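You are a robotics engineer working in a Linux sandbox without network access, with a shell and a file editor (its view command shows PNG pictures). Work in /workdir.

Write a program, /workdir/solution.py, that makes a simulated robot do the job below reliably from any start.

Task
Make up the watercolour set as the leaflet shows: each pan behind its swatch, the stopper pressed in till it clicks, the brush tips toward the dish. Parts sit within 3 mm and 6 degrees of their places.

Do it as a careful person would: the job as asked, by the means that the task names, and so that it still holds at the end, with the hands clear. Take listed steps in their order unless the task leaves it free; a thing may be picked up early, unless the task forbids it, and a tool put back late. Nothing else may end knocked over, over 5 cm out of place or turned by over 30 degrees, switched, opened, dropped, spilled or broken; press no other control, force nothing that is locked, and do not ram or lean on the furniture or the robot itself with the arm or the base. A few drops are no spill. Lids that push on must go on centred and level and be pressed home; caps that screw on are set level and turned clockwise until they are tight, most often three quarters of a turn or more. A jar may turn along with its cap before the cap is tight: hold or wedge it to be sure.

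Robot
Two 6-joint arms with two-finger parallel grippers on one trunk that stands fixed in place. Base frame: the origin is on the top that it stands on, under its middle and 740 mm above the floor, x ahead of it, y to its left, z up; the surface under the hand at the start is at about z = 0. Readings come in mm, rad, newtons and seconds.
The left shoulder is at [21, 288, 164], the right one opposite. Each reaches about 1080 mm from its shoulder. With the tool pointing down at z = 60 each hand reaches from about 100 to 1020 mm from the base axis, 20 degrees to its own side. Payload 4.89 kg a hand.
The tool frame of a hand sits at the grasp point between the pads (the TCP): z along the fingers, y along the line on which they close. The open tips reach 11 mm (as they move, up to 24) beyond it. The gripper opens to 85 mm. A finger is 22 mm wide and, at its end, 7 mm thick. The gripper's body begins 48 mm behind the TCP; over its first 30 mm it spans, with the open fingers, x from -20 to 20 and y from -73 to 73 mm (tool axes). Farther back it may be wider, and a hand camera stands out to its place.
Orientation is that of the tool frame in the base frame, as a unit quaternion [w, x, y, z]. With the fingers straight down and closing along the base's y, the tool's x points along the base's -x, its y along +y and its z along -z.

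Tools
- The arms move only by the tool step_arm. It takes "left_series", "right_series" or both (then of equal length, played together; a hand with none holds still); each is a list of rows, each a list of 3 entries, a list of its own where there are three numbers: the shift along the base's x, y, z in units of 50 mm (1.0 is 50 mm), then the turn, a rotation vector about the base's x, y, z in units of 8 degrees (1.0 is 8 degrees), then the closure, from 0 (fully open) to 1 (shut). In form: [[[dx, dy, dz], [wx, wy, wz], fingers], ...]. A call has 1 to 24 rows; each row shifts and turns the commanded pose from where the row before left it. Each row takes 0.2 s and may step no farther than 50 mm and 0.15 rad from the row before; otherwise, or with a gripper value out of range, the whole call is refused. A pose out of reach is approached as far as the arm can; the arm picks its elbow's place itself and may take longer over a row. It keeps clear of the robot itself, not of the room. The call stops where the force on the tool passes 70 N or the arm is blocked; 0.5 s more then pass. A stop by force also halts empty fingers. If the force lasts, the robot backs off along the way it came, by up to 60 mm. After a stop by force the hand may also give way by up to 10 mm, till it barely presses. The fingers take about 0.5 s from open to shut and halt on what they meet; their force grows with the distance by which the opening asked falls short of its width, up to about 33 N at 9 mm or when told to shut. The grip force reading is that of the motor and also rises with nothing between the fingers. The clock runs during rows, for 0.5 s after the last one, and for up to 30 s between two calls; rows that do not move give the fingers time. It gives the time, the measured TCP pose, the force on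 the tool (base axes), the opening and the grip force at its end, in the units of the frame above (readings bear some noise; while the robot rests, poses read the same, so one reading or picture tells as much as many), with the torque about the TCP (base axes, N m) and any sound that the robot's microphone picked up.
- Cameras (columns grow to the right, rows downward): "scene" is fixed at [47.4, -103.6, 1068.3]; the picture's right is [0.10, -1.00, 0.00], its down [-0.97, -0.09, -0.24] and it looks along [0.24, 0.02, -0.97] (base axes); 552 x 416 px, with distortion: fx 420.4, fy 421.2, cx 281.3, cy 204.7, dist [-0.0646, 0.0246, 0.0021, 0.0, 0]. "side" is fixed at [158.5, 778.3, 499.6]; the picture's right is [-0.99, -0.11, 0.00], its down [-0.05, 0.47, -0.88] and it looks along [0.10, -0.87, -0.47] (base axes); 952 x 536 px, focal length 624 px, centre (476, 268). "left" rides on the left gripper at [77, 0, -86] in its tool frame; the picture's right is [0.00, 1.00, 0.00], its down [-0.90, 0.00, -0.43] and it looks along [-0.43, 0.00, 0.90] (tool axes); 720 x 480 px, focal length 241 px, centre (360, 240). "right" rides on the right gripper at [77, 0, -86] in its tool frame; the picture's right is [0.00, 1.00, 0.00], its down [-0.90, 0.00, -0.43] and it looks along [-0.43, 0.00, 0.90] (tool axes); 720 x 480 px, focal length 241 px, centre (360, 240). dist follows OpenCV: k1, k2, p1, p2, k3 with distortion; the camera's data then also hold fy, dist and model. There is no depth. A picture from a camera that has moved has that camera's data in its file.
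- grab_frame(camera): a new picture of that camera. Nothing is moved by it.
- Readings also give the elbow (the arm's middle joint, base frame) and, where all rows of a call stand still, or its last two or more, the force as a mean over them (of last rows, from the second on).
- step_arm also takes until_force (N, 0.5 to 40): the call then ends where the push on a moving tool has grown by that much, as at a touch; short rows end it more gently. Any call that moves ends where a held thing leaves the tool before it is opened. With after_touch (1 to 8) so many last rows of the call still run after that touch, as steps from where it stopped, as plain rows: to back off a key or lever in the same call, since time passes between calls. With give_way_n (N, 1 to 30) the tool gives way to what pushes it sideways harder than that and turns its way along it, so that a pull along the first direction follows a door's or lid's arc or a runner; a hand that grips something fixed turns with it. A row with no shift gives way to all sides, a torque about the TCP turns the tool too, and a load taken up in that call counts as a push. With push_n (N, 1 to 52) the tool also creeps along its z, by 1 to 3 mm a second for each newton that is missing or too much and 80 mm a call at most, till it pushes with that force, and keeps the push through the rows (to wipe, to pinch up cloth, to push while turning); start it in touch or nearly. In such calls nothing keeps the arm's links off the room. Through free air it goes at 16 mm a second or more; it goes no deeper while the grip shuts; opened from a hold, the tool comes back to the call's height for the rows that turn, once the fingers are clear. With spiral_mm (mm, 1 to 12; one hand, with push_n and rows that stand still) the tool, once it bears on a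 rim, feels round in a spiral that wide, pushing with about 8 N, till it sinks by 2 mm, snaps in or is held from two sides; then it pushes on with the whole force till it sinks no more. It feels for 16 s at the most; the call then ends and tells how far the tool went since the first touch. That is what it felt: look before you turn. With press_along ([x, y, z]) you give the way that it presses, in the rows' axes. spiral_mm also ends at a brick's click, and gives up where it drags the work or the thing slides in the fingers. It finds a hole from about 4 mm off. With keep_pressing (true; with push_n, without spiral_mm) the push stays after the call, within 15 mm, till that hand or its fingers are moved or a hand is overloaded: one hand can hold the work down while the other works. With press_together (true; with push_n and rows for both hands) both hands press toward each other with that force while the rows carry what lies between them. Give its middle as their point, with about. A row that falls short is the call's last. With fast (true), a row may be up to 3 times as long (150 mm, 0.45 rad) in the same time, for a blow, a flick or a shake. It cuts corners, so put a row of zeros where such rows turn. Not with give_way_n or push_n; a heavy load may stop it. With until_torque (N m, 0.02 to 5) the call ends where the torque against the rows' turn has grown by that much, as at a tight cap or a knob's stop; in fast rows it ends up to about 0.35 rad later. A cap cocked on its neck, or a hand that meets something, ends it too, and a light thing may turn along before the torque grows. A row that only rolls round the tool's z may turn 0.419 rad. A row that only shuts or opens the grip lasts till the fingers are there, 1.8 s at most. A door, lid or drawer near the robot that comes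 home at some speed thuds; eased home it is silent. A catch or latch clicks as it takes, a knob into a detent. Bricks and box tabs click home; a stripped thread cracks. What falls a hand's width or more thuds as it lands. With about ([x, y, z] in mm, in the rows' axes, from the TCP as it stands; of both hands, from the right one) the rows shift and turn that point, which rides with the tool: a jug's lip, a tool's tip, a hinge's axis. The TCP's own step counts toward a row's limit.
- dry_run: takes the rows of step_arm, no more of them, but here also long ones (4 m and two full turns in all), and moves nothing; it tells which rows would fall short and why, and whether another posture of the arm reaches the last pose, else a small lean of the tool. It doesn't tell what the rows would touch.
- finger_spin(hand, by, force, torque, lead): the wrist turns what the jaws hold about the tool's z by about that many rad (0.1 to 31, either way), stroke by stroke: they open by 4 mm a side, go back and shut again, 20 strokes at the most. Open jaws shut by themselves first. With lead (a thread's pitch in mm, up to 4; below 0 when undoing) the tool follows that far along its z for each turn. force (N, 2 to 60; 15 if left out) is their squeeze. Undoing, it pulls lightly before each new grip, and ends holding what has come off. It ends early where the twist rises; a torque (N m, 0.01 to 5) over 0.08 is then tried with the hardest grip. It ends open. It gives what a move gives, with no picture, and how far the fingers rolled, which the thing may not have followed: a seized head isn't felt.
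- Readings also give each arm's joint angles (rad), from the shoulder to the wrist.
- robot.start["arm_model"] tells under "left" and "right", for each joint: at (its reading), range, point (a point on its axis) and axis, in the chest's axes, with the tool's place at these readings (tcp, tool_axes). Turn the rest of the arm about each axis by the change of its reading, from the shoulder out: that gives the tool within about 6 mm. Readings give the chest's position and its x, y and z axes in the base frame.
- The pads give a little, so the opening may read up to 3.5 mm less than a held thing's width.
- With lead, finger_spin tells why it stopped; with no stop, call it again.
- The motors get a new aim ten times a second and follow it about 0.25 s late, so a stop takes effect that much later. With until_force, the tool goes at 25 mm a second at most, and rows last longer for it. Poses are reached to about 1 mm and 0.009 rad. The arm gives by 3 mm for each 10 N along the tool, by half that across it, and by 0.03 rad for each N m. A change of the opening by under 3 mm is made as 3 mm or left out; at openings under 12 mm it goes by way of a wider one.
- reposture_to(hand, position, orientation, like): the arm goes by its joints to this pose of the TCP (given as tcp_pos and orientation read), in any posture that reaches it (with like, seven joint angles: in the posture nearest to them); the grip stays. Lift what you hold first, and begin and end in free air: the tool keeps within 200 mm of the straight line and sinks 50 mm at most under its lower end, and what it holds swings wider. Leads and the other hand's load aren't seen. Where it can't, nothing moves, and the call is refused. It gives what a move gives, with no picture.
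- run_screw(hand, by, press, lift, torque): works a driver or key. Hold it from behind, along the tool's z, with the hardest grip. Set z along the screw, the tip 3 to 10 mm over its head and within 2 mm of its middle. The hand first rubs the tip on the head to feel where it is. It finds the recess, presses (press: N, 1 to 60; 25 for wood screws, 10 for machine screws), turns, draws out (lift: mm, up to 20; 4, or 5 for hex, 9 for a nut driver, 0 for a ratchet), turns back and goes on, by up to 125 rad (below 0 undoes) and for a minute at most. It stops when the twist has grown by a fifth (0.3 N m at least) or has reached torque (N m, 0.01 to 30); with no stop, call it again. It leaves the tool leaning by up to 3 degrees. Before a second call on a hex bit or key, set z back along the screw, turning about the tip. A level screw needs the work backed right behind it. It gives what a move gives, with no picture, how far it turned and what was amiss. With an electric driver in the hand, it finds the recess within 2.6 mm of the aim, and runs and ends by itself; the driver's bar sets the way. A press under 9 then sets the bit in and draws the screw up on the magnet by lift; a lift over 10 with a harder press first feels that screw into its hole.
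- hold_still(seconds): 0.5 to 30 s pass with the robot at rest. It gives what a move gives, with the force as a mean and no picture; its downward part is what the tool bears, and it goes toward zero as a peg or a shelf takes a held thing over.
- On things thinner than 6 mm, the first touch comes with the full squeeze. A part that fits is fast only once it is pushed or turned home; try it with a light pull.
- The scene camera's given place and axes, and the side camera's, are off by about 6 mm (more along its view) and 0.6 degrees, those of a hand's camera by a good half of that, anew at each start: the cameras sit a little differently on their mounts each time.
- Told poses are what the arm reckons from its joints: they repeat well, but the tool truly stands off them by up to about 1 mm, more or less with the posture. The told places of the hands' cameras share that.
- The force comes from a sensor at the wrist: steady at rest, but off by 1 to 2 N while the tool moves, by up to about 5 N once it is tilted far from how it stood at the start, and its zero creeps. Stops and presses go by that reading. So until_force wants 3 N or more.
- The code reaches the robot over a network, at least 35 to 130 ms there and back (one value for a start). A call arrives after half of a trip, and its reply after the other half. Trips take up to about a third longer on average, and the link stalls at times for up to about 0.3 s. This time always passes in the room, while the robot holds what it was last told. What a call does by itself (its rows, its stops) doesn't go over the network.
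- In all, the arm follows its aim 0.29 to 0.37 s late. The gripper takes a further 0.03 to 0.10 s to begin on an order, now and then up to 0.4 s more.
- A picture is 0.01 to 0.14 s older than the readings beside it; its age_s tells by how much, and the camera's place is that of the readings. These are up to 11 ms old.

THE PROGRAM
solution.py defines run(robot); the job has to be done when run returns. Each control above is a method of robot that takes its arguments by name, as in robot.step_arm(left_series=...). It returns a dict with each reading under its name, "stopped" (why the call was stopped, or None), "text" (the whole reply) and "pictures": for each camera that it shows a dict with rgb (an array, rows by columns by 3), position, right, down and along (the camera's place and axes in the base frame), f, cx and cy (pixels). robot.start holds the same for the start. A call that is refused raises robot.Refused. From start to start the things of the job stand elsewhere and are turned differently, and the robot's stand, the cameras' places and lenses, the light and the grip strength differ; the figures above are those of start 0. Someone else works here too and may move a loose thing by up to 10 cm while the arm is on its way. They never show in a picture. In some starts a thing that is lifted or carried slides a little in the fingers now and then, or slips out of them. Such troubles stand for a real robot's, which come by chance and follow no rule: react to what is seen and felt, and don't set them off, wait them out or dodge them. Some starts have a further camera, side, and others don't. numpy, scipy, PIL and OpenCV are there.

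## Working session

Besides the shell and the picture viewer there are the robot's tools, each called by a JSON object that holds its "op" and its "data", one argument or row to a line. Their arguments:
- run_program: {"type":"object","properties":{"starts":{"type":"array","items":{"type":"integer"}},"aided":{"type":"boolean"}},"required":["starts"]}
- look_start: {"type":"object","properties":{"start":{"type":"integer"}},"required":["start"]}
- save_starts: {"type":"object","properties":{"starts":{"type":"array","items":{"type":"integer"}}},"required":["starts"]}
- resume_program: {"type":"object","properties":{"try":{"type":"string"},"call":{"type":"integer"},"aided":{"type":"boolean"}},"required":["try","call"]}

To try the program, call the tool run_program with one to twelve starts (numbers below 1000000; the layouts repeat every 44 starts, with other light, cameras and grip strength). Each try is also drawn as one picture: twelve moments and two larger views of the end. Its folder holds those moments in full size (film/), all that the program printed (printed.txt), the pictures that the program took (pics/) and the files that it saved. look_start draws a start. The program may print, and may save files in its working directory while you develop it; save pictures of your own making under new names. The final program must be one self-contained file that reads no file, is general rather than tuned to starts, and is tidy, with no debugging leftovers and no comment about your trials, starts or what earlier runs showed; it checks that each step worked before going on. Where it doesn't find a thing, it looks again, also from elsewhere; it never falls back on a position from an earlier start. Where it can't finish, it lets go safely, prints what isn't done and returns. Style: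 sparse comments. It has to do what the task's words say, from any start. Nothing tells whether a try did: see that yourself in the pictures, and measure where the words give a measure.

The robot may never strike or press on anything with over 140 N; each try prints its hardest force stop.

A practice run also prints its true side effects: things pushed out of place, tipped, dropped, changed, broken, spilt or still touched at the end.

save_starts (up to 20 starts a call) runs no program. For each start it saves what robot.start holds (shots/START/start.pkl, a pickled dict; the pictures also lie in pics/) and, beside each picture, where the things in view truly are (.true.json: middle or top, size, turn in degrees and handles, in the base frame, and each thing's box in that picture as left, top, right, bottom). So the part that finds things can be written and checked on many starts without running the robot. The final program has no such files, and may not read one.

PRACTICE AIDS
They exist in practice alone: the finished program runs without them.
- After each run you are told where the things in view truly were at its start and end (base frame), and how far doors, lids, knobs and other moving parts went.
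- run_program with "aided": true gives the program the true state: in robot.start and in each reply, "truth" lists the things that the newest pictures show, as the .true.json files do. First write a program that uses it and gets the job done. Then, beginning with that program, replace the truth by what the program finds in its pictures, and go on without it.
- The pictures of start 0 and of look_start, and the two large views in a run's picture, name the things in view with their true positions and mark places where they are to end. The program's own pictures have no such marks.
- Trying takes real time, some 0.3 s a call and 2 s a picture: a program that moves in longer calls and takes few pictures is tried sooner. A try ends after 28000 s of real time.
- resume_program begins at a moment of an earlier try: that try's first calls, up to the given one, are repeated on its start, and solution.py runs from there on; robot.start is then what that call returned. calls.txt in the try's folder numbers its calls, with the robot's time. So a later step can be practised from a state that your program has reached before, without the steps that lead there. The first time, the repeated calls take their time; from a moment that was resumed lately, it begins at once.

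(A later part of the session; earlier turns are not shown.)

View /workdir/v/a.png

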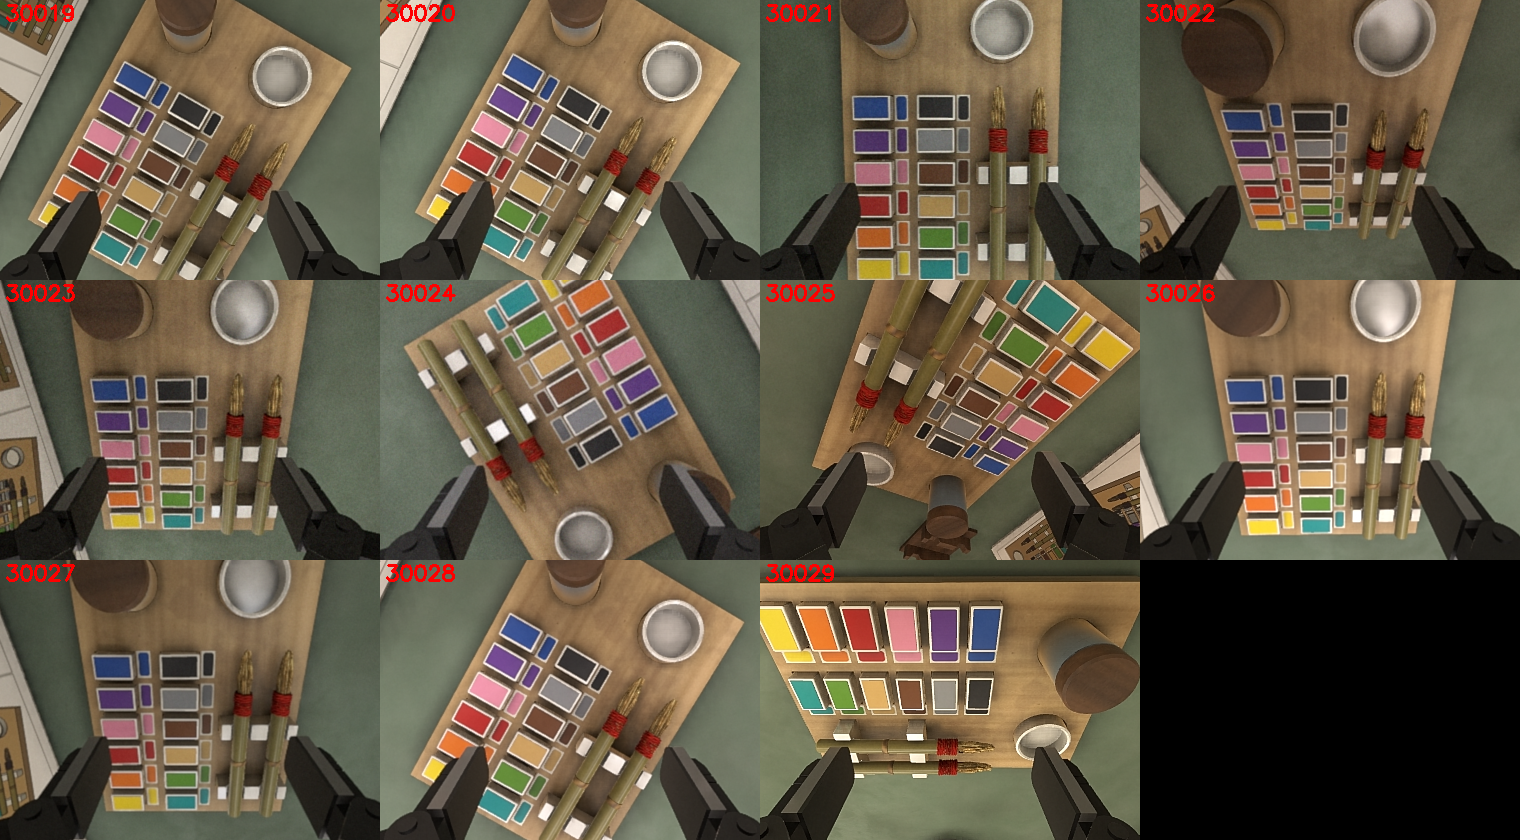

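{"op": "run_program", "data": {
  "starts": [30030,30031,30032,30033,30034,30035,30036,30037,30038,30039,30040]
}}

```text
start 30030: the program ran to its end; ended at 611 s after 515 calls; force stops 0; side effects: none; picture: runs/042_start30030/film.png
truly, at the start (base frame, mm): yellow paint pan middle [258.0, 122.0, 8.0], turned -105.0 degrees; orange paint pan middle [93.0, 119.0, 8.0], turned -79.0 degrees; red paint pan middle [429.0, 193.0, 8.0], turned -88.0 degrees; pink paint pan middle [310.0, 233.0, 8.0], turned -95.0 degrees; purple paint pan middle [353.0, 156.0, 8.0], turned -64.0 degrees; blue paint pan middle [178.0, 290.0, 8.0], turned -122.0 degrees; teal paint pan middle [370.0, 108.0, 8.0], turned -68.0 degrees; green paint pan middle [308.0, 146.0, 8.0], turned 6.0 degrees; beige paint pan middle [81.0, 208.0, 8.0], turned 98.0 degrees; brown paint pan middle [371.0, 292.0, 8.0], turned -107.0 degrees; grey paint pan middle [166.0, 166.0, 8.0], turned -118.0 degrees; black paint pan middle [191.0, 223.0, 8.0], turned 105.0 degrees; mixing dish middle [219.0, -268.0, 9.0], turned 119.0 degrees; water pot middle [61.0, -159.0, 21.0], turned 5.0 degrees; brush rest middle [87.0, 50.0, 12.0], turned 50.0 degrees; small cane brush middle [343.0, -302.0, 24.0], turned -90.0 degrees
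truly, at the end (base frame, mm): yellow paint pan middle [319.0, 58.0, 20.0], turned -90.0 degrees; orange paint pan middle [319.0, 31.0, 20.0], turned 90.0 degrees; red paint pan middle [319.0, 3.0, 20.0], turned 90.0 degrees; pink paint pan middle [319.0, -23.0, 20.0], turned -89.0 degrees; purple paint pan middle [318.0, -50.0, 20.0], turned -90.0 degrees; blue paint pan middle [319.0, -77.0, 20.0], turned 91.0 degrees; teal paint pan middle [267.0, 57.0, 20.0], turned 90.0 degrees; green paint pan middle [267.0, 31.0, 20.0], turned 90.0 degrees; beige paint pan middle [267.0, 4.0, 20.0], turned 90.0 degrees; brown paint pan middle [267.0, -23.0, 20.0], turned -89.0 degrees; grey paint pan middle [267.0, -50.0, 20.0], turned -91.0 degrees; black paint pan middle [267.0, -78.0, 20.0], turned 90.0 degrees; mixing dish middle [215.0, -138.0, 21.0], turned -32.0 degrees; water pot middle [303.0, -138.0, 33.0], turned -144.0 degrees; brush rest middle [202.0, -24.0, 24.0], turned 90.0 degrees; small cane brush middle [218.0, -15.0, 36.0], turned -89.0 degrees
The set is made up.

start 30031: the program ran to its end; ended at 834 s after 626 calls; force stops 0; side effects: none; picture: runs/042_start30031/film.png
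truly, at the start (base frame, mm): yellow paint pan middle [342.0, 163.0, 8.0], turned -98.0 degrees; orange paint pan middle [191.0, 227.0, 8.0], turned -66.0 degrees; red paint pan middle [474.0, 268.0, 8.0], turned -88.0 degrees; pink paint pan middle [400.0, 382.0, 8.0], turned -98.0 degrees; purple paint pan middle [487.0, 103.0, 8.0], turned -87.0 degrees; blue paint pan middle [284.0, 229.0, 8.0], turned -133.0 degrees; teal paint pan middle [431.0, 182.0, 8.0], turned -73.0 degrees; green paint pan middle [410.0, 275.0, 8.0], turned -124.0 degrees; beige paint pan middle [287.0, 299.0, 8.0], turned 93.0 degrees; brown paint pan middle [357.0, 332.0, 8.0], turned -57.0 degrees; grey paint pan middle [230.0, 142.0, 8.0], turned -99.0 degrees; black paint pan middle [355.0, 222.0, 8.0], turned -93.0 degrees; mixing dish middle [194.0, -242.0, 9.0], turned -110.0 degrees; water pot middle [297.0, -179.0, 21.0], turned 38.0 degrees; brush rest middle [160.0, -162.0, 12.0], turned -38.0 degrees; small cane brush middle [443.0, -252.0, 24.0], turned -90.0 degrees
truly, at the end (base frame, mm): yellow paint pan middle [420.0, 108.0, 20.0], turned -90.0 degrees; orange paint pan middle [419.0, 81.0, 20.0], turned 90.0 degrees; red paint pan middle [419.0, 54.0, 20.0], turned 90.0 degrees; pink paint pan middle [419.0, 28.0, 20.0], turned -90.0 degrees; purple paint pan middle [419.0, 1.0, 20.0], turned -90.0 degrees; blue paint pan middle [419.0, -26.0, 20.0], turned 90.0 degrees; teal paint pan middle [367.0, 108.0, 20.0], turned 90.0 degrees; green paint pan middle [367.0, 81.0, 20.0], turned -91.0 degrees; beige paint pan middle [367.0, 54.0, 20.0], turned 90.0 degrees; brown paint pan middle [367.0, 27.0, 20.0], turned -90.0 degrees; grey paint pan middle [367.0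, 1.0, 20.0], turned -90.0 degrees; black paint pan middle [367.0, -27.0, 20.0], turned -91.0 degrees; mixing dish middle [315.0, -87.0, 21.0], turned 100.0 degrees; water pot middle [403.0, -87.0, 33.0], turned -55.0 degrees; brush rest middle [302.0, 26.0, 24.0], turned -90.0 degrees; small cane brush middle [318.0, 34.0, 36.0], turned -90.0 degrees
yellow pan: the fingers missed the yellow pan
right rest: stopped in row 4 (right hand): the held thing left the tool; the commanded pose is now the measured one
front brush: the front brush does not sit in its place
The set is made up.

start 30032: the program ran to its end; ended at 611 s after 494 calls; force stops 0; side effects: none; picture: runs/042_start30032/film.png
truly, at the start (base frame, mm): yellow paint pan middle [356.0, 212.0, 8.0], turned 178.0 degrees; orange paint pan middle [230.0, 165.0, 8.0], turned -97.0 degrees; red paint pan middle [534.0, 318.0, 8.0], turned -116.0 degrees; pink paint pan middle [362.0, 403.0, 8.0], turned -97.0 degrees; purple paint pan middle [481.0, 206.0, 8.0], turned -75.0 degrees; blue paint pan middle [305.0, 379.0, 8.0], turned -78.0 degrees; teal paint pan middle [413.0, 332.0, 8.0], turned -75.0 degrees; green paint pan middle [487.0, 267.0, 8.0], turned 118.0 degrees; beige paint pan middle [200.0, 230.0, 8.0], turned -75.0 degrees; brown paint pan middle [325.0, 329.0, 8.0], turned -61.0 degrees; grey paint pan middle [180.0, 166.0, 8.0], turned -56.0 degrees; black paint pan middle [393.0, 274.0, 8.0], turned -81.0 degrees; mixing dish middle [223.0, -274.0, 9.0], turned -60.0 degrees; water pot middle [174.0, -41.0, 21.0], turned 126.0 degrees; brush rest middle [255.0, -128.0, 12.0], turned 84.0 degrees; small cane brush middle [443.0, -202.0, 24.0], turned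 -90.0 degrees
truly, at the end (base frame, mm): yellow paint pan middle [420.0, 158.0, 20.0], turned -90.0 degrees; orange paint pan middle [419.0, 131.0, 20.0], turned 90.0 degrees; red paint pan middle [419.0, 103.0, 20.0], turned -90.0 degrees; pink paint pan middle [419.0, 77.0, 20.0], turned -90.0 degrees; purple paint pan middle [419.0, 50.0, 20.0], turned -90.0 degrees; blue paint pan middle [419.0, 22.0, 20.0], turned -90.0 degrees; teal paint pan middle [367.0, 158.0, 20.0], turned 90.0 degrees; green paint pan middle [367.0, 130.0, 20.0], turned -90.0 degrees; beige paint pan middle [367.0, 103.0, 20.0], turned -89.0 degrees; brown paint pan middle [368.0, 76.0, 20.0], turned -90.0 degrees; grey paint pan middle [367.0, 50.0, 20.0], turned -90.0 degrees; black paint pan middle [367.0, 23.0, 20.0], turned -90.0 degrees; mixing dish middle [315.0, -38.0, 21.0], turned -35.0 degrees; water pot middle [404.0, -38.0, 33.0], turned 128.0 degrees; brush rest middle [303.0, 76.0, 24.0], turned -90.0 degrees; small cane brush middle [317.0, 84.0, 36.0], turned -90.0 degrees
The set is made up.

start 30033: the program ran to its end; ended at 674 s after 522 calls; force stops 0; side effects: none; picture: runs/042_start30033/film.png
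truly, at the start (base frame, mm): yellow paint pan middle [319.0, 124.0, 8.0], turned -97.0 degrees; orange paint pan middle [180.0, 172.0, 8.0], turned -69.0 degrees; red paint pan middle [420.0, 218.0, 8.0], turned -77.0 degrees; pink paint pan middle [204.0, 332.0, 8.0], turned 94.0 degrees; purple paint pan middle [395.0, 115.0, 8.0], turned -96.0 degrees; blue paint pan middle [146.0, 235.0, 8.0], turned -101.0 degrees; teal paint pan middle [241.0, 192.0, 8.0], turned -93.0 degrees; green paint pan middle [291.0, 227.0, 8.0], turned -79.0 degrees; beige paint pan middle [120.0, 190.0, 8.0], turned -74.0 degrees; brown paint pan middle [343.0, 234.0, 8.0], turned -54.0 degrees; grey paint pan middle [153.0, 107.0, 8.0], turned -126.0 degrees; black paint pan middle [346.0, 185.0, 8.0], turned -94.0 degrees; mixing dish middle [188.0, -342.0, 9.0], turned -79.0 degrees; water pot middle [352.0, -468.0, 21.0], turned 101.0 degrees; brush rest middle [576.0, -351.0, 12.0], turned -138.0 degrees; small cane brush middle [393.0, -302.0, 24.0], turned -90.0 degrees
truly, at the end (base frame, mm): yellow paint pan middle [369.0, 58.0, 20.0], turned -90.0 degrees; orange paint pan middle [369.0, 31.0, 20.0], turned 90.0 degrees; red paint pan middle [369.0, 4.0, 20.0], turned 90.0 degrees; pink paint pan middle [369.0, -23.0, 20.0], turned 90.0 degrees; purple paint pan middle [369.0, -50.0, 20.0], turned -90.0 degrees; blue paint pan middle [369.0, -77.0, 20.0], turned -90.0 degrees; teal paint pan middle [317.0, 58.0, 20.0], turned 90.0 degrees; green paint pan middle [317.0, 31.0, 20.0], turned 90.0 degrees; beige paint pan middle [317.0, 4.0, 20.0], turned -90.0 degrees; brown paint pan middle [317.0, -23.0, 20.0], turned -91.0 degrees; grey paint pan middle [317.0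, -51.0, 20.0], turned -90.0 degrees; black paint pan middle [317.0, -78.0, 20.0], turned -90.0 degrees; mixing dish middle [265.0, -138.0, 21.0], turned -46.0 degrees; water pot middle [353.0, -137.0, 33.0], turned 98.0 degrees; brush rest middle [252.0, -24.0, 24.0], turned 90.0 degrees; small cane brush middle [268.0, -15.0, 36.0], turned -90.0 degrees
The set is made up.

start 30034: the program ran to its end; ended at 681 s after 554 calls; force stops 0; side effects: none; picture: runs/042_start30034/film.png
truly, at the start (base frame, mm): yellow paint pan middle [295.0, 135.0, 8.0], turned -104.0 degrees; orange paint pan middle [104.0, 100.0, 8.0], turned -118.0 degrees; red paint pan middle [479.0, 213.0, 8.0], turned -114.0 degrees; pink paint pan middle [298.0, 305.0, 8.0], turned -109.0 degrees; purple paint pan middle [478.0, 124.0, 8.0], turned 48.0 degrees; blue paint pan middle [179.0, 167.0, 8.0], turned -123.0 degrees; teal paint pan middle [290.0, 224.0, 8.0], turned -109.0 degrees; green paint pan middle [400.0, 115.0, 8.0], turned -50.0 degrees; beige paint pan middle [238.0, 245.0, 8.0], turned -77.0 degrees; brown paint pan middle [401.0, 224.0, 8.0], turned -64.0 degrees; grey paint pan middle [218.0, 108.0, 8.0], turned -97.0 degrees; black paint pan middle [290.0, 175.0, 8.0], turned -93.0 degrees; mixing dish middle [232.0, -353.0, 9.0], turned -130.0 degrees; water pot middle [93.0, -213.0, 21.0], turned 70.0 degrees; brush rest middle [101.0, -76.0, 12.0], turned 103.0 degrees; small cane brush middle [393.0, -302.0, 24.0], turned -90.0 degrees
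truly, at the end (base frame, mm): yellow paint pan middle [369.0, 58.0, 20.0], turned -90.0 degrees; orange paint pan middle [369.0, 31.0, 20.0], turned 90.0 degrees; red paint pan middle [370.0, 5.0, 20.0], turned -90.0 degrees; pink paint pan middle [370.0, -23.0, 20.0], turned -90.0 degrees; purple paint pan middle [369.0, -49.0, 20.0], turned -90.0 degrees; blue paint pan middle [369.0, -77.0, 20.0], turned -89.0 degrees; teal paint pan middle [317.0, 58.0, 20.0], turned -91.0 degrees; green paint pan middle [317.0, 32.0, 20.0], turned 90.0 degrees; beige paint pan middle [317.0, 5.0, 20.0], turned -90.0 degrees; brown paint pan middle [317.0, -23.0, 20.0], turned -90.0 degrees; grey paint pan middle [317.0, -49.0, 20.0], turned -90.0 degrees; black paint pan middle [317.0, -77.0, 20.0], turned -90.0 degrees; mixing dish middle [266.0, -138.0, 21.0], turned -161.0 degrees; water pot middle [354.0, -137.0, 33.0], turned 89.0 degrees; brush rest middle [252.0, -24.0, 24.0], turned -90.0 degrees; small cane brush middle [267.0, -15.0, 36.0], turned -90.0 degrees
The set is made up.

start 30035: the program ran to its end; ended at 1378 s after 861 calls; force stops 0; side effects: none; picture: runs/042_start30035/film.png
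truly, at the start (base frame, mm): yellow paint pan middle [359.0, 68.0, 8.0], turned -67.0 degrees; orange paint pan middle [185.0, 28.0, 8.0], turned -93.0 degrees; red paint pan middle [421.0, 194.0, 8.0], turned -95.0 degrees; pink paint pan middle [348.0, 267.0, 8.0], turned -128.0 degrees; purple paint pan middle [445.0, 92.0, 8.0], turned -107.0 degrees; blue paint pan middle [178.0, 242.0, 8.0], turned -135.0 degrees; teal paint pan middle [236.0, 87.0, 8.0], turned -79.0 degrees; green paint pan middle [399.0, 150.0, 8.0], turned -122.0 degrees; beige paint pan middle [345.0, 190.0, 8.0], turned -98.0 degrees; brown paint pan middle [430.0, 284.0, 8.0], turned -87.0 degrees; grey paint pan middle [303.0, 73.0, 8.0], turned -96.0 degrees; black paint pan middle [268.0, 135.0, 8.0], turned -69.0 degrees; mixing dish middle [217.0, -285.0, 9.0], turned -112.0 degrees; water pot middle [147.0, -50.0, 21.0], turned 20.0 degrees; brush rest middle [338.0, -317.0, 12.0], turned 149.0 degrees; small cane brush middle [443.0, -352.0, 24.0], turned -90.0 degrees
truly, at the end (base frame, mm): yellow paint pan middle [419.0, 8.0, 20.0], turned -90.0 degrees; orange paint pan middle [419.0, -19.0, 20.0], turned 90.0 degrees; red paint pan middle [419.0, -46.0, 20.0], turned 90.0 degrees; pink paint pan middle [348.0, 267.0, 8.0], turned -128.0 degrees; purple paint pan middle [419.0, -100.0, 20.0], turned -90.0 degrees; blue paint pan middle [419.0, -127.0, 20.0], turned 90.0 degrees; teal paint pan middle [367.0, 8.0, 20.0], turned 90.0 degrees; green paint pan middle [367.0, -20.0, 20.0], turned -90.0 degrees; beige paint pan middle [367.0, -46.0, 20.0], turned 91.0 degrees; brown paint pan middle [367.0, -73.0, 20.0], turned -90.0 degrees; grey paint pan middle [367.0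, -100.0, 20.0], turned -91.0 degrees; black paint pan middle [367.0, -127.0, 20.0], turned -90.0 degrees; mixing dish middle [315.0, -188.0, 21.0], turned -83.0 degrees; water pot middle [404.0, -188.0, 33.0], turned 106.0 degrees; brush rest middle [302.0, -12.0, 24.0], turned -90.0 degrees; small cane brush middle [317.0, -65.0, 36.0], turned -90.0 degrees
pink pan: the pink pan was not found
pink pan: the pink pan was not found
pink pan: the pink pan was not found
Not done: pink pan.

start 30036: the program ran to its end; ended at 564 s after 498 calls; force stops 0; side effects: none; picture: runs/042_start30036/film.png
truly, at the start (base frame, mm): yellow paint pan middle [352.0, 188.0, 8.0], turned -100.0 degrees; orange paint pan middle [169.0, 159.0, 8.0], turned -79.0 degrees; red paint pan middle [488.0, 257.0, 8.0], turned -101.0 degrees; pink paint pan middle [413.0, 281.0, 8.0], turned -89.0 degrees; purple paint pan middle [401.0, 167.0, 8.0], turned -96.0 degrees; blue paint pan middle [235.0, 289.0, 8.0], turned -59.0 degrees; teal paint pan middle [355.0, 274.0, 8.0], turned -114.0 degrees; green paint pan middle [489.0, 155.0, 8.0], turned -69.0 degrees; beige paint pan middle [215.0, 209.0, 8.0], turned -128.0 degrees; brown paint pan middle [324.0, 372.0, 8.0], turned 55.0 degrees; grey paint pan middle [208.0, 56.0, 8.0], turned -64.0 degrees; black paint pan middle [426.0, 218.0, 8.0], turned -87.0 degrees; mixing dish middle [277.0, -340.0, 9.0], turned -73.0 degrees; water pot middle [169.0, -237.0, 21.0], turned 71.0 degrees; brush rest middle [140.0, -69.0, 12.0], turned 56.0 degrees; small cane brush middle [443.0, -252.0, 24.0], turned -90.0 degrees
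truly, at the end (base frame, mm): yellow paint pan middle [419.0, 108.0, 20.0], turned -90.0 degrees; orange paint pan middle [419.0, 81.0, 20.0], turned 90.0 degrees; red paint pan middle [419.0, 54.0, 20.0], turned -90.0 degrees; pink paint pan middle [419.0, 27.0, 20.0], turned -90.0 degrees; purple paint pan middle [419.0, 0.0, 20.0], turned -90.0 degrees; blue paint pan middle [419.0, -27.0, 20.0], turned -90.0 degrees; teal paint pan middle [367.0, 108.0, 20.0], turned -90.0 degrees; green paint pan middle [367.0, 81.0, 20.0], turned 90.0 degrees; beige paint pan middle [367.0, 54.0, 20.0], turned -90.0 degrees; brown paint pan middle [367.0, 27.0, 20.0], turned 90.0 degrees; grey paint pan middle [367.0, 0.0, 20.0], turned -90.0 degrees; black paint pan middle [367.0, -27.0, 20.0], turned -90.0 degrees; mixing dish middle [315.0, -88.0, 21.0], turned 167.0 degrees; water pot middle [403.0, -87.0, 33.0], turned 98.0 degrees; brush rest middle [302.0, 26.0, 24.0], turned 90.0 degrees; small cane brush middle [318.0, 34.0, 36.0], turned -90.0 degrees
yellow pan: the yellow pan is not where it was
The set is made up.

start 30037: the program ran to its end; ended at 672 s after 535 calls; force stops 0; side effects: none; picture: runs/042_start30037/film.png
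truly, at the start (base frame, mm): yellow paint pan middle [360.0, 163.0, 8.0], turned -101.0 degrees; orange paint pan middle [159.0, 192.0, 8.0], turned -79.0 degrees; red paint pan middle [469.0, 231.0, 8.0], turned -96.0 degrees; pink paint pan middle [363.0, 337.0, 8.0], turned -98.0 degrees; purple paint pan middle [495.0, 177.0, 8.0], turned -96.0 degrees; blue paint pan middle [196.0, 352.0, 8.0], turned -129.0 degrees; teal paint pan middle [356.0, 285.0, 8.0], turned -89.0 degrees; green paint pan middle [422.0, 164.0, 8.0], turned -93.0 degrees; beige paint pan middle [261.0, 271.0, 8.0], turned -114.0 degrees; brown paint pan middle [310.0, 325.0, 8.0], turned -92.0 degrees; grey paint pan middle [268.0, 176.0, 8.0], turned 17.0 degrees; black paint pan middle [352.0, 221.0, 8.0], turned 72.0 degrees; mixing dish middle [194.0, -280.0, 9.0], turned -78.0 degrees; water pot middle [432.0, -395.0, 21.0], turned -129.0 degrees; brush rest middle [180.0, 69.0, 12.0], turned 59.0 degrees; small cane brush middle [443.0, -252.0, 24.0], turned -90.0 degrees
truly, at the end (base frame, mm): yellow paint pan middle [419.0, 109.0, 20.0], turned -90.0 degrees; orange paint pan middle [419.0, 82.0, 20.0], turned 90.0 degrees; red paint pan middle [419.0, 54.0, 20.0], turned 91.0 degrees; pink paint pan middle [419.0, 27.0, 20.0], turned -90.0 degrees; purple paint pan middle [419.0, 0.0, 20.0], turned -90.0 degrees; blue paint pan middle [419.0, -26.0, 20.0], turned -90.0 degrees; teal paint pan middle [367.0, 108.0, 20.0], turned 90.0 degrees; green paint pan middle [367.0, 82.0, 20.0], turned 90.0 degrees; beige paint pan middle [367.0, 54.0, 20.0], turned -91.0 degrees; brown paint pan middle [367.0, 27.0, 20.0], turned -90.0 degrees; grey paint pan middle [367.0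, 0.0, 20.0], turned -90.0 degrees; black paint pan middle [367.0, -26.0, 20.0], turned -90.0 degrees; mixing dish middle [315.0, -88.0, 21.0], turned 103.0 degrees; water pot middle [404.0, -87.0, 33.0], turned -160.0 degrees; brush rest middle [302.0, 26.0, 24.0], turned -90.0 degrees; small cane brush middle [317.0, 35.0, 36.0], turned -90.0 degrees
pot: the pot is not where it was
The set is made up.

start 30038: the program ran to its end; ended at 656 s after 527 calls; force stops 0; side effects: none; picture: runs/042_start30038/film.png
truly, at the start (base frame, mm): yellow paint pan middle [342.0, 231.0, 8.0], turned -95.0 degrees; orange paint pan middle [178.0, 223.0, 8.0], turned -83.0 degrees; red paint pan middle [465.0, 337.0, 8.0], turned -126.0 degrees; pink paint pan middle [482.0, 399.0, 8.0], turned -56.0 degrees; purple paint pan middle [497.0, 174.0, 8.0], turned -74.0 degrees; blue paint pan middle [220.0, 399.0, 8.0], turned -131.0 degrees; teal paint pan middle [337.0, 328.0, 8.0], turned 82.0 degrees; green paint pan middle [416.0, 249.0, 8.0], turned -101.0 degrees; beige paint pan middle [197.0, 342.0, 8.0], turned 134.0 degrees; brown paint pan middle [316.0, 401.0, 8.0], turned -102.0 degrees; grey paint pan middle [159.0, 145.0, 8.0], turned -100.0 degrees; black paint pan middle [230.0, 170.0, 8.0], turned -121.0 degrees; mixing dish middle [384.0, -197.0, 9.0], turned -88.0 degrees; water pot middle [191.0, 93.0, 21.0], turned 80.0 degrees; brush rest middle [491.0, 109.0, 12.0], turned 120.0 degrees; small cane brush middle [443.0, -202.0, 24.0], turned -90.0 degrees
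truly, at the end (base frame, mm): yellow paint pan middle [419.0, 158.0, 20.0], turned 91.0 degrees; orange paint pan middle [419.0, 131.0, 20.0], turned 90.0 degrees; red paint pan middle [419.0, 105.0, 20.0], turned -90.0 degrees; pink paint pan middle [419.0, 77.0, 20.0], turned -90.0 degrees; purple paint pan middle [419.0, 51.0, 20.0], turned -90.0 degrees; blue paint pan middle [419.0, 24.0, 20.0], turned -90.0 degrees; teal paint pan middle [367.0, 159.0, 20.0], turned 91.0 degrees; green paint pan middle [367.0, 132.0, 20.0], turned -90.0 degrees; beige paint pan middle [367.0, 104.0, 20.0], turned 90.0 degrees; brown paint pan middle [367.0, 77.0, 20.0], turned -90.0 degrees; grey paint pan middle [367.0, 50.0, 20.0], turned -90.0 degrees; black paint pan middle [367.0, 24.0, 20.0], turned 91.0 degrees; mixing dish middle [316.0, -38.0, 22.0], turned 151.0 degrees; water pot middle [404.0, -37.0, 33.0], turned 83.0 degrees; brush rest middle [302.0, 138.0, 24.0], turned -90.0 degrees; small cane brush middle [318.0, 85.0, 36.0], turned -90.0 degrees
right rest: the right rest is not where it was
The set is made up.

start 30039: the program ran to its end; ended at 684 s after 551 calls; force stops 0; side effects: none; picture: runs/042_start30039/film.png
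truly, at the start (base frame, mm): yellow paint pan middle [352.0, 171.0, 8.0], turned -90.0 degrees; orange paint pan middle [201.0, 203.0, 8.0], turned -98.0 degrees; red paint pan middle [497.0, 258.0, 8.0], turned -107.0 degrees; pink paint pan middle [372.0, 331.0, 8.0], turned -83.0 degrees; purple paint pan middle [485.0, 159.0, 8.0], turned -106.0 degrees; blue paint pan middle [279.0, 375.0, 8.0], turned 96.0 degrees; teal paint pan middle [387.0, 289.0, 8.0], turned -85.0 degrees; green paint pan middle [453.0, 244.0, 8.0], turned 178.0 degrees; beige paint pan middle [259.0, 268.0, 8.0], turned -66.0 degrees; brown paint pan middle [434.0, 338.0, 8.0], turned -60.0 degrees; grey paint pan middle [294.0, 168.0, 8.0], turned -67.0 degrees; black paint pan middle [229.0, 114.0, 8.0], turned -132.0 degrees; water pot middle [533.0, -386.0, 21.0], turned -152.0 degrees; brush rest middle [177.0, -32.0, 12.0], turned -162.0 degrees; small cane brush middle [443.0, -252.0, 24.0], turned -90.0 degrees; brush rest middle [605.0, -280.0, 12.0], turned -115.0 degrees
truly, at the end (base frame, mm): yellow paint pan middle [419.0, 109.0, 20.0], turned -90.0 degrees; orange paint pan middle [419.0, 81.0, 20.0], turned 90.0 degrees; red paint pan middle [419.0, 54.0, 20.0], turned -90.0 degrees; pink paint pan middle [419.0, 27.0, 20.0], turned -90.0 degrees; purple paint pan middle [419.0, 1.0, 20.0], turned -90.0 degrees; blue paint pan middle [419.0, -27.0, 20.0], turned -90.0 degrees; teal paint pan middle [367.0, 108.0, 20.0], turned 90.0 degrees; green paint pan middle [367.0, 81.0, 20.0], turned -90.0 degrees; beige paint pan middle [367.0, 54.0, 20.0], turned -90.0 degrees; brown paint pan middle [367.0, 28.0, 20.0], turned -90.0 degrees; grey paint pan middle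 [367.0, 1.0, 20.0], turned -90.0 degrees; black paint pan middle [367.0, -27.0, 20.0], turned 90.0 degrees; mixing dish middle [315.0, -88.0, 21.0], turned 20.0 degrees; water pot middle [403.0, -87.0, 33.0], turned -173.0 degrees; brush rest middle [302.0, 26.0, 24.0], turned -90.0 degrees; small cane brush middle [318.0, 36.0, 36.0], turned -90.0 degrees
teal pan: the teal pan is not where it was
The set is made up.

start 30040: the program ran to its end; ended at 604 s after 491 calls; force stops 0; side effects: none; picture: runs/042_start30040/film.png
truly, at the start (base frame, mm): yellow paint pan middle [224.0, 107.0, 8.0], turned -85.0 degrees; orange paint pan middle [342.0, 216.0, 8.0], turned -116.0 degrees; red paint pan middle [447.0, 321.0, 8.0], turned -103.0 degrees; pink paint pan middle [294.0, 283.0, 8.0], turned -73.0 degrees; purple paint pan middle [434.0, 215.0, 8.0], turned -78.0 degrees; blue paint pan middle [297.0, 397.0, 8.0], turned -116.0 degrees; teal paint pan middle [327.0, 345.0, 8.0], turned -178.0 degrees; green paint pan middle [429.0, 263.0, 8.0], turned -74.0 degrees; beige paint pan middle [186.0, 264.0, 8.0], turned -88.0 degrees; brown paint pan middle [381.0, 418.0, 8.0], turned -89.0 degrees; grey paint pan middle [257.0, 225.0, 8.0], turned -105.0 degrees; black paint pan middle [362.0, 285.0, 8.0], turned -110.0 degrees; mixing dish middle [330.0, -177.0, 9.0], turned -91.0 degrees; water pot middle [193.0, 161.0, 21.0], turned -42.0 degrees; brush rest middle [220.0, -25.0, 12.0], turned 42.0 degrees; small cane brush middle [443.0, -202.0, 24.0], turned -90.0 degrees
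truly, at the end (base frame, mm): yellow paint pan middle [419.0, 158.0, 20.0], turned -89.0 degrees; orange paint pan middle [419.0, 131.0, 20.0], turned -90.0 degrees; red paint pan middle [419.0, 104.0, 20.0], turned -90.0 degrees; pink paint pan middle [419.0, 77.0, 20.0], turned -90.0 degrees; purple paint pan middle [419.0, 50.0, 20.0], turned -89.0 degrees; blue paint pan middle [419.0, 23.0, 20.0], turned 90.0 degrees; teal paint pan middle [367.0, 158.0, 20.0], turned -90.0 degrees; green paint pan middle [367.0, 131.0, 20.0], turned 90.0 degrees; beige paint pan middle [367.0, 104.0, 20.0], turned -90.0 degrees; brown paint pan middle [367.0, 77.0, 20.0], turned -90.0 degrees; grey paint pan middle [367.0, 50.0, 20.0], turned -90.0 degrees; black paint pan middle [367.0, 23.0, 20.0], turned 91.0 degrees; mixing dish middle [315.0, -37.0, 22.0], turned 149.0 degrees; water pot middle [403.0, -37.0, 33.0], turned -73.0 degrees; brush rest middle [302.0, 138.0, 24.0], turned 90.0 degrees; small cane brush middle [287.0, 85.0, 36.0], turned -90.0 degrees
The set is made up.
```

```bash
cd /workdir && ls runs/042_start30035 && ls runs/042_start30035/pics | wc -l && ls runs/042_start30035/pics | head -30 && cat runs/042_start30035/printed.txt && ls src && wc -l src/* && cat build.py
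```

```text
calls.txt
film
film.png
pics
printed.txt
solution.py
402
000_left.json
000_left.png
000_right.json
000_right.png
000_scene.json
000_scene.png
000_side.json
000_side.png
008_left.json
008_left.png
011_left.json
011_left.png
015_left.json
015_left.png
018_left.json
018_left.png
022_left.json
022_left.png
025_left.json
025_left.png
032_right.json
032_right.png
035_right.json
035_right.png
041_right.json
041_right.png
044_right.json
044_right.png
048_right.json
048_right.png
pink pan: the pink pan was not found
pink pan: the pink pan was not found
pink pan: the pink pan was not found
Not done: pink pan.
a_base.py
b_view.py
c_kin.py
d_edges.py
e_find.py
f_room.py
g_arm.py
h_eyes.py
i_job.py
  116 src/a_base.py
  189 src/b_view.py
   82 src/c_kin.py
  176 src/d_edges.py
  322 src/e_find.py
  222 src/f_room.py
  132 src/g_arm.py
  258 src/h_eyes.py
  426 src/i_job.py
 1923 total
import glob,sys,re
src=''.join(open(f).read().rstrip('\n')+'\n\n\n' for f in sorted(glob.glob('/workdir/src/*.py')))
if len(sys.argv)==1: src=re.sub(r'^ *dbg\(.*\n','',src,flags=re.M)
for f in sys.argv[1:]: src+=open(f).read().rstrip('\n')+'\n\n\n'
open('/workdir/solution.py','w').write(src.rstrip('\n')+'\n')
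```

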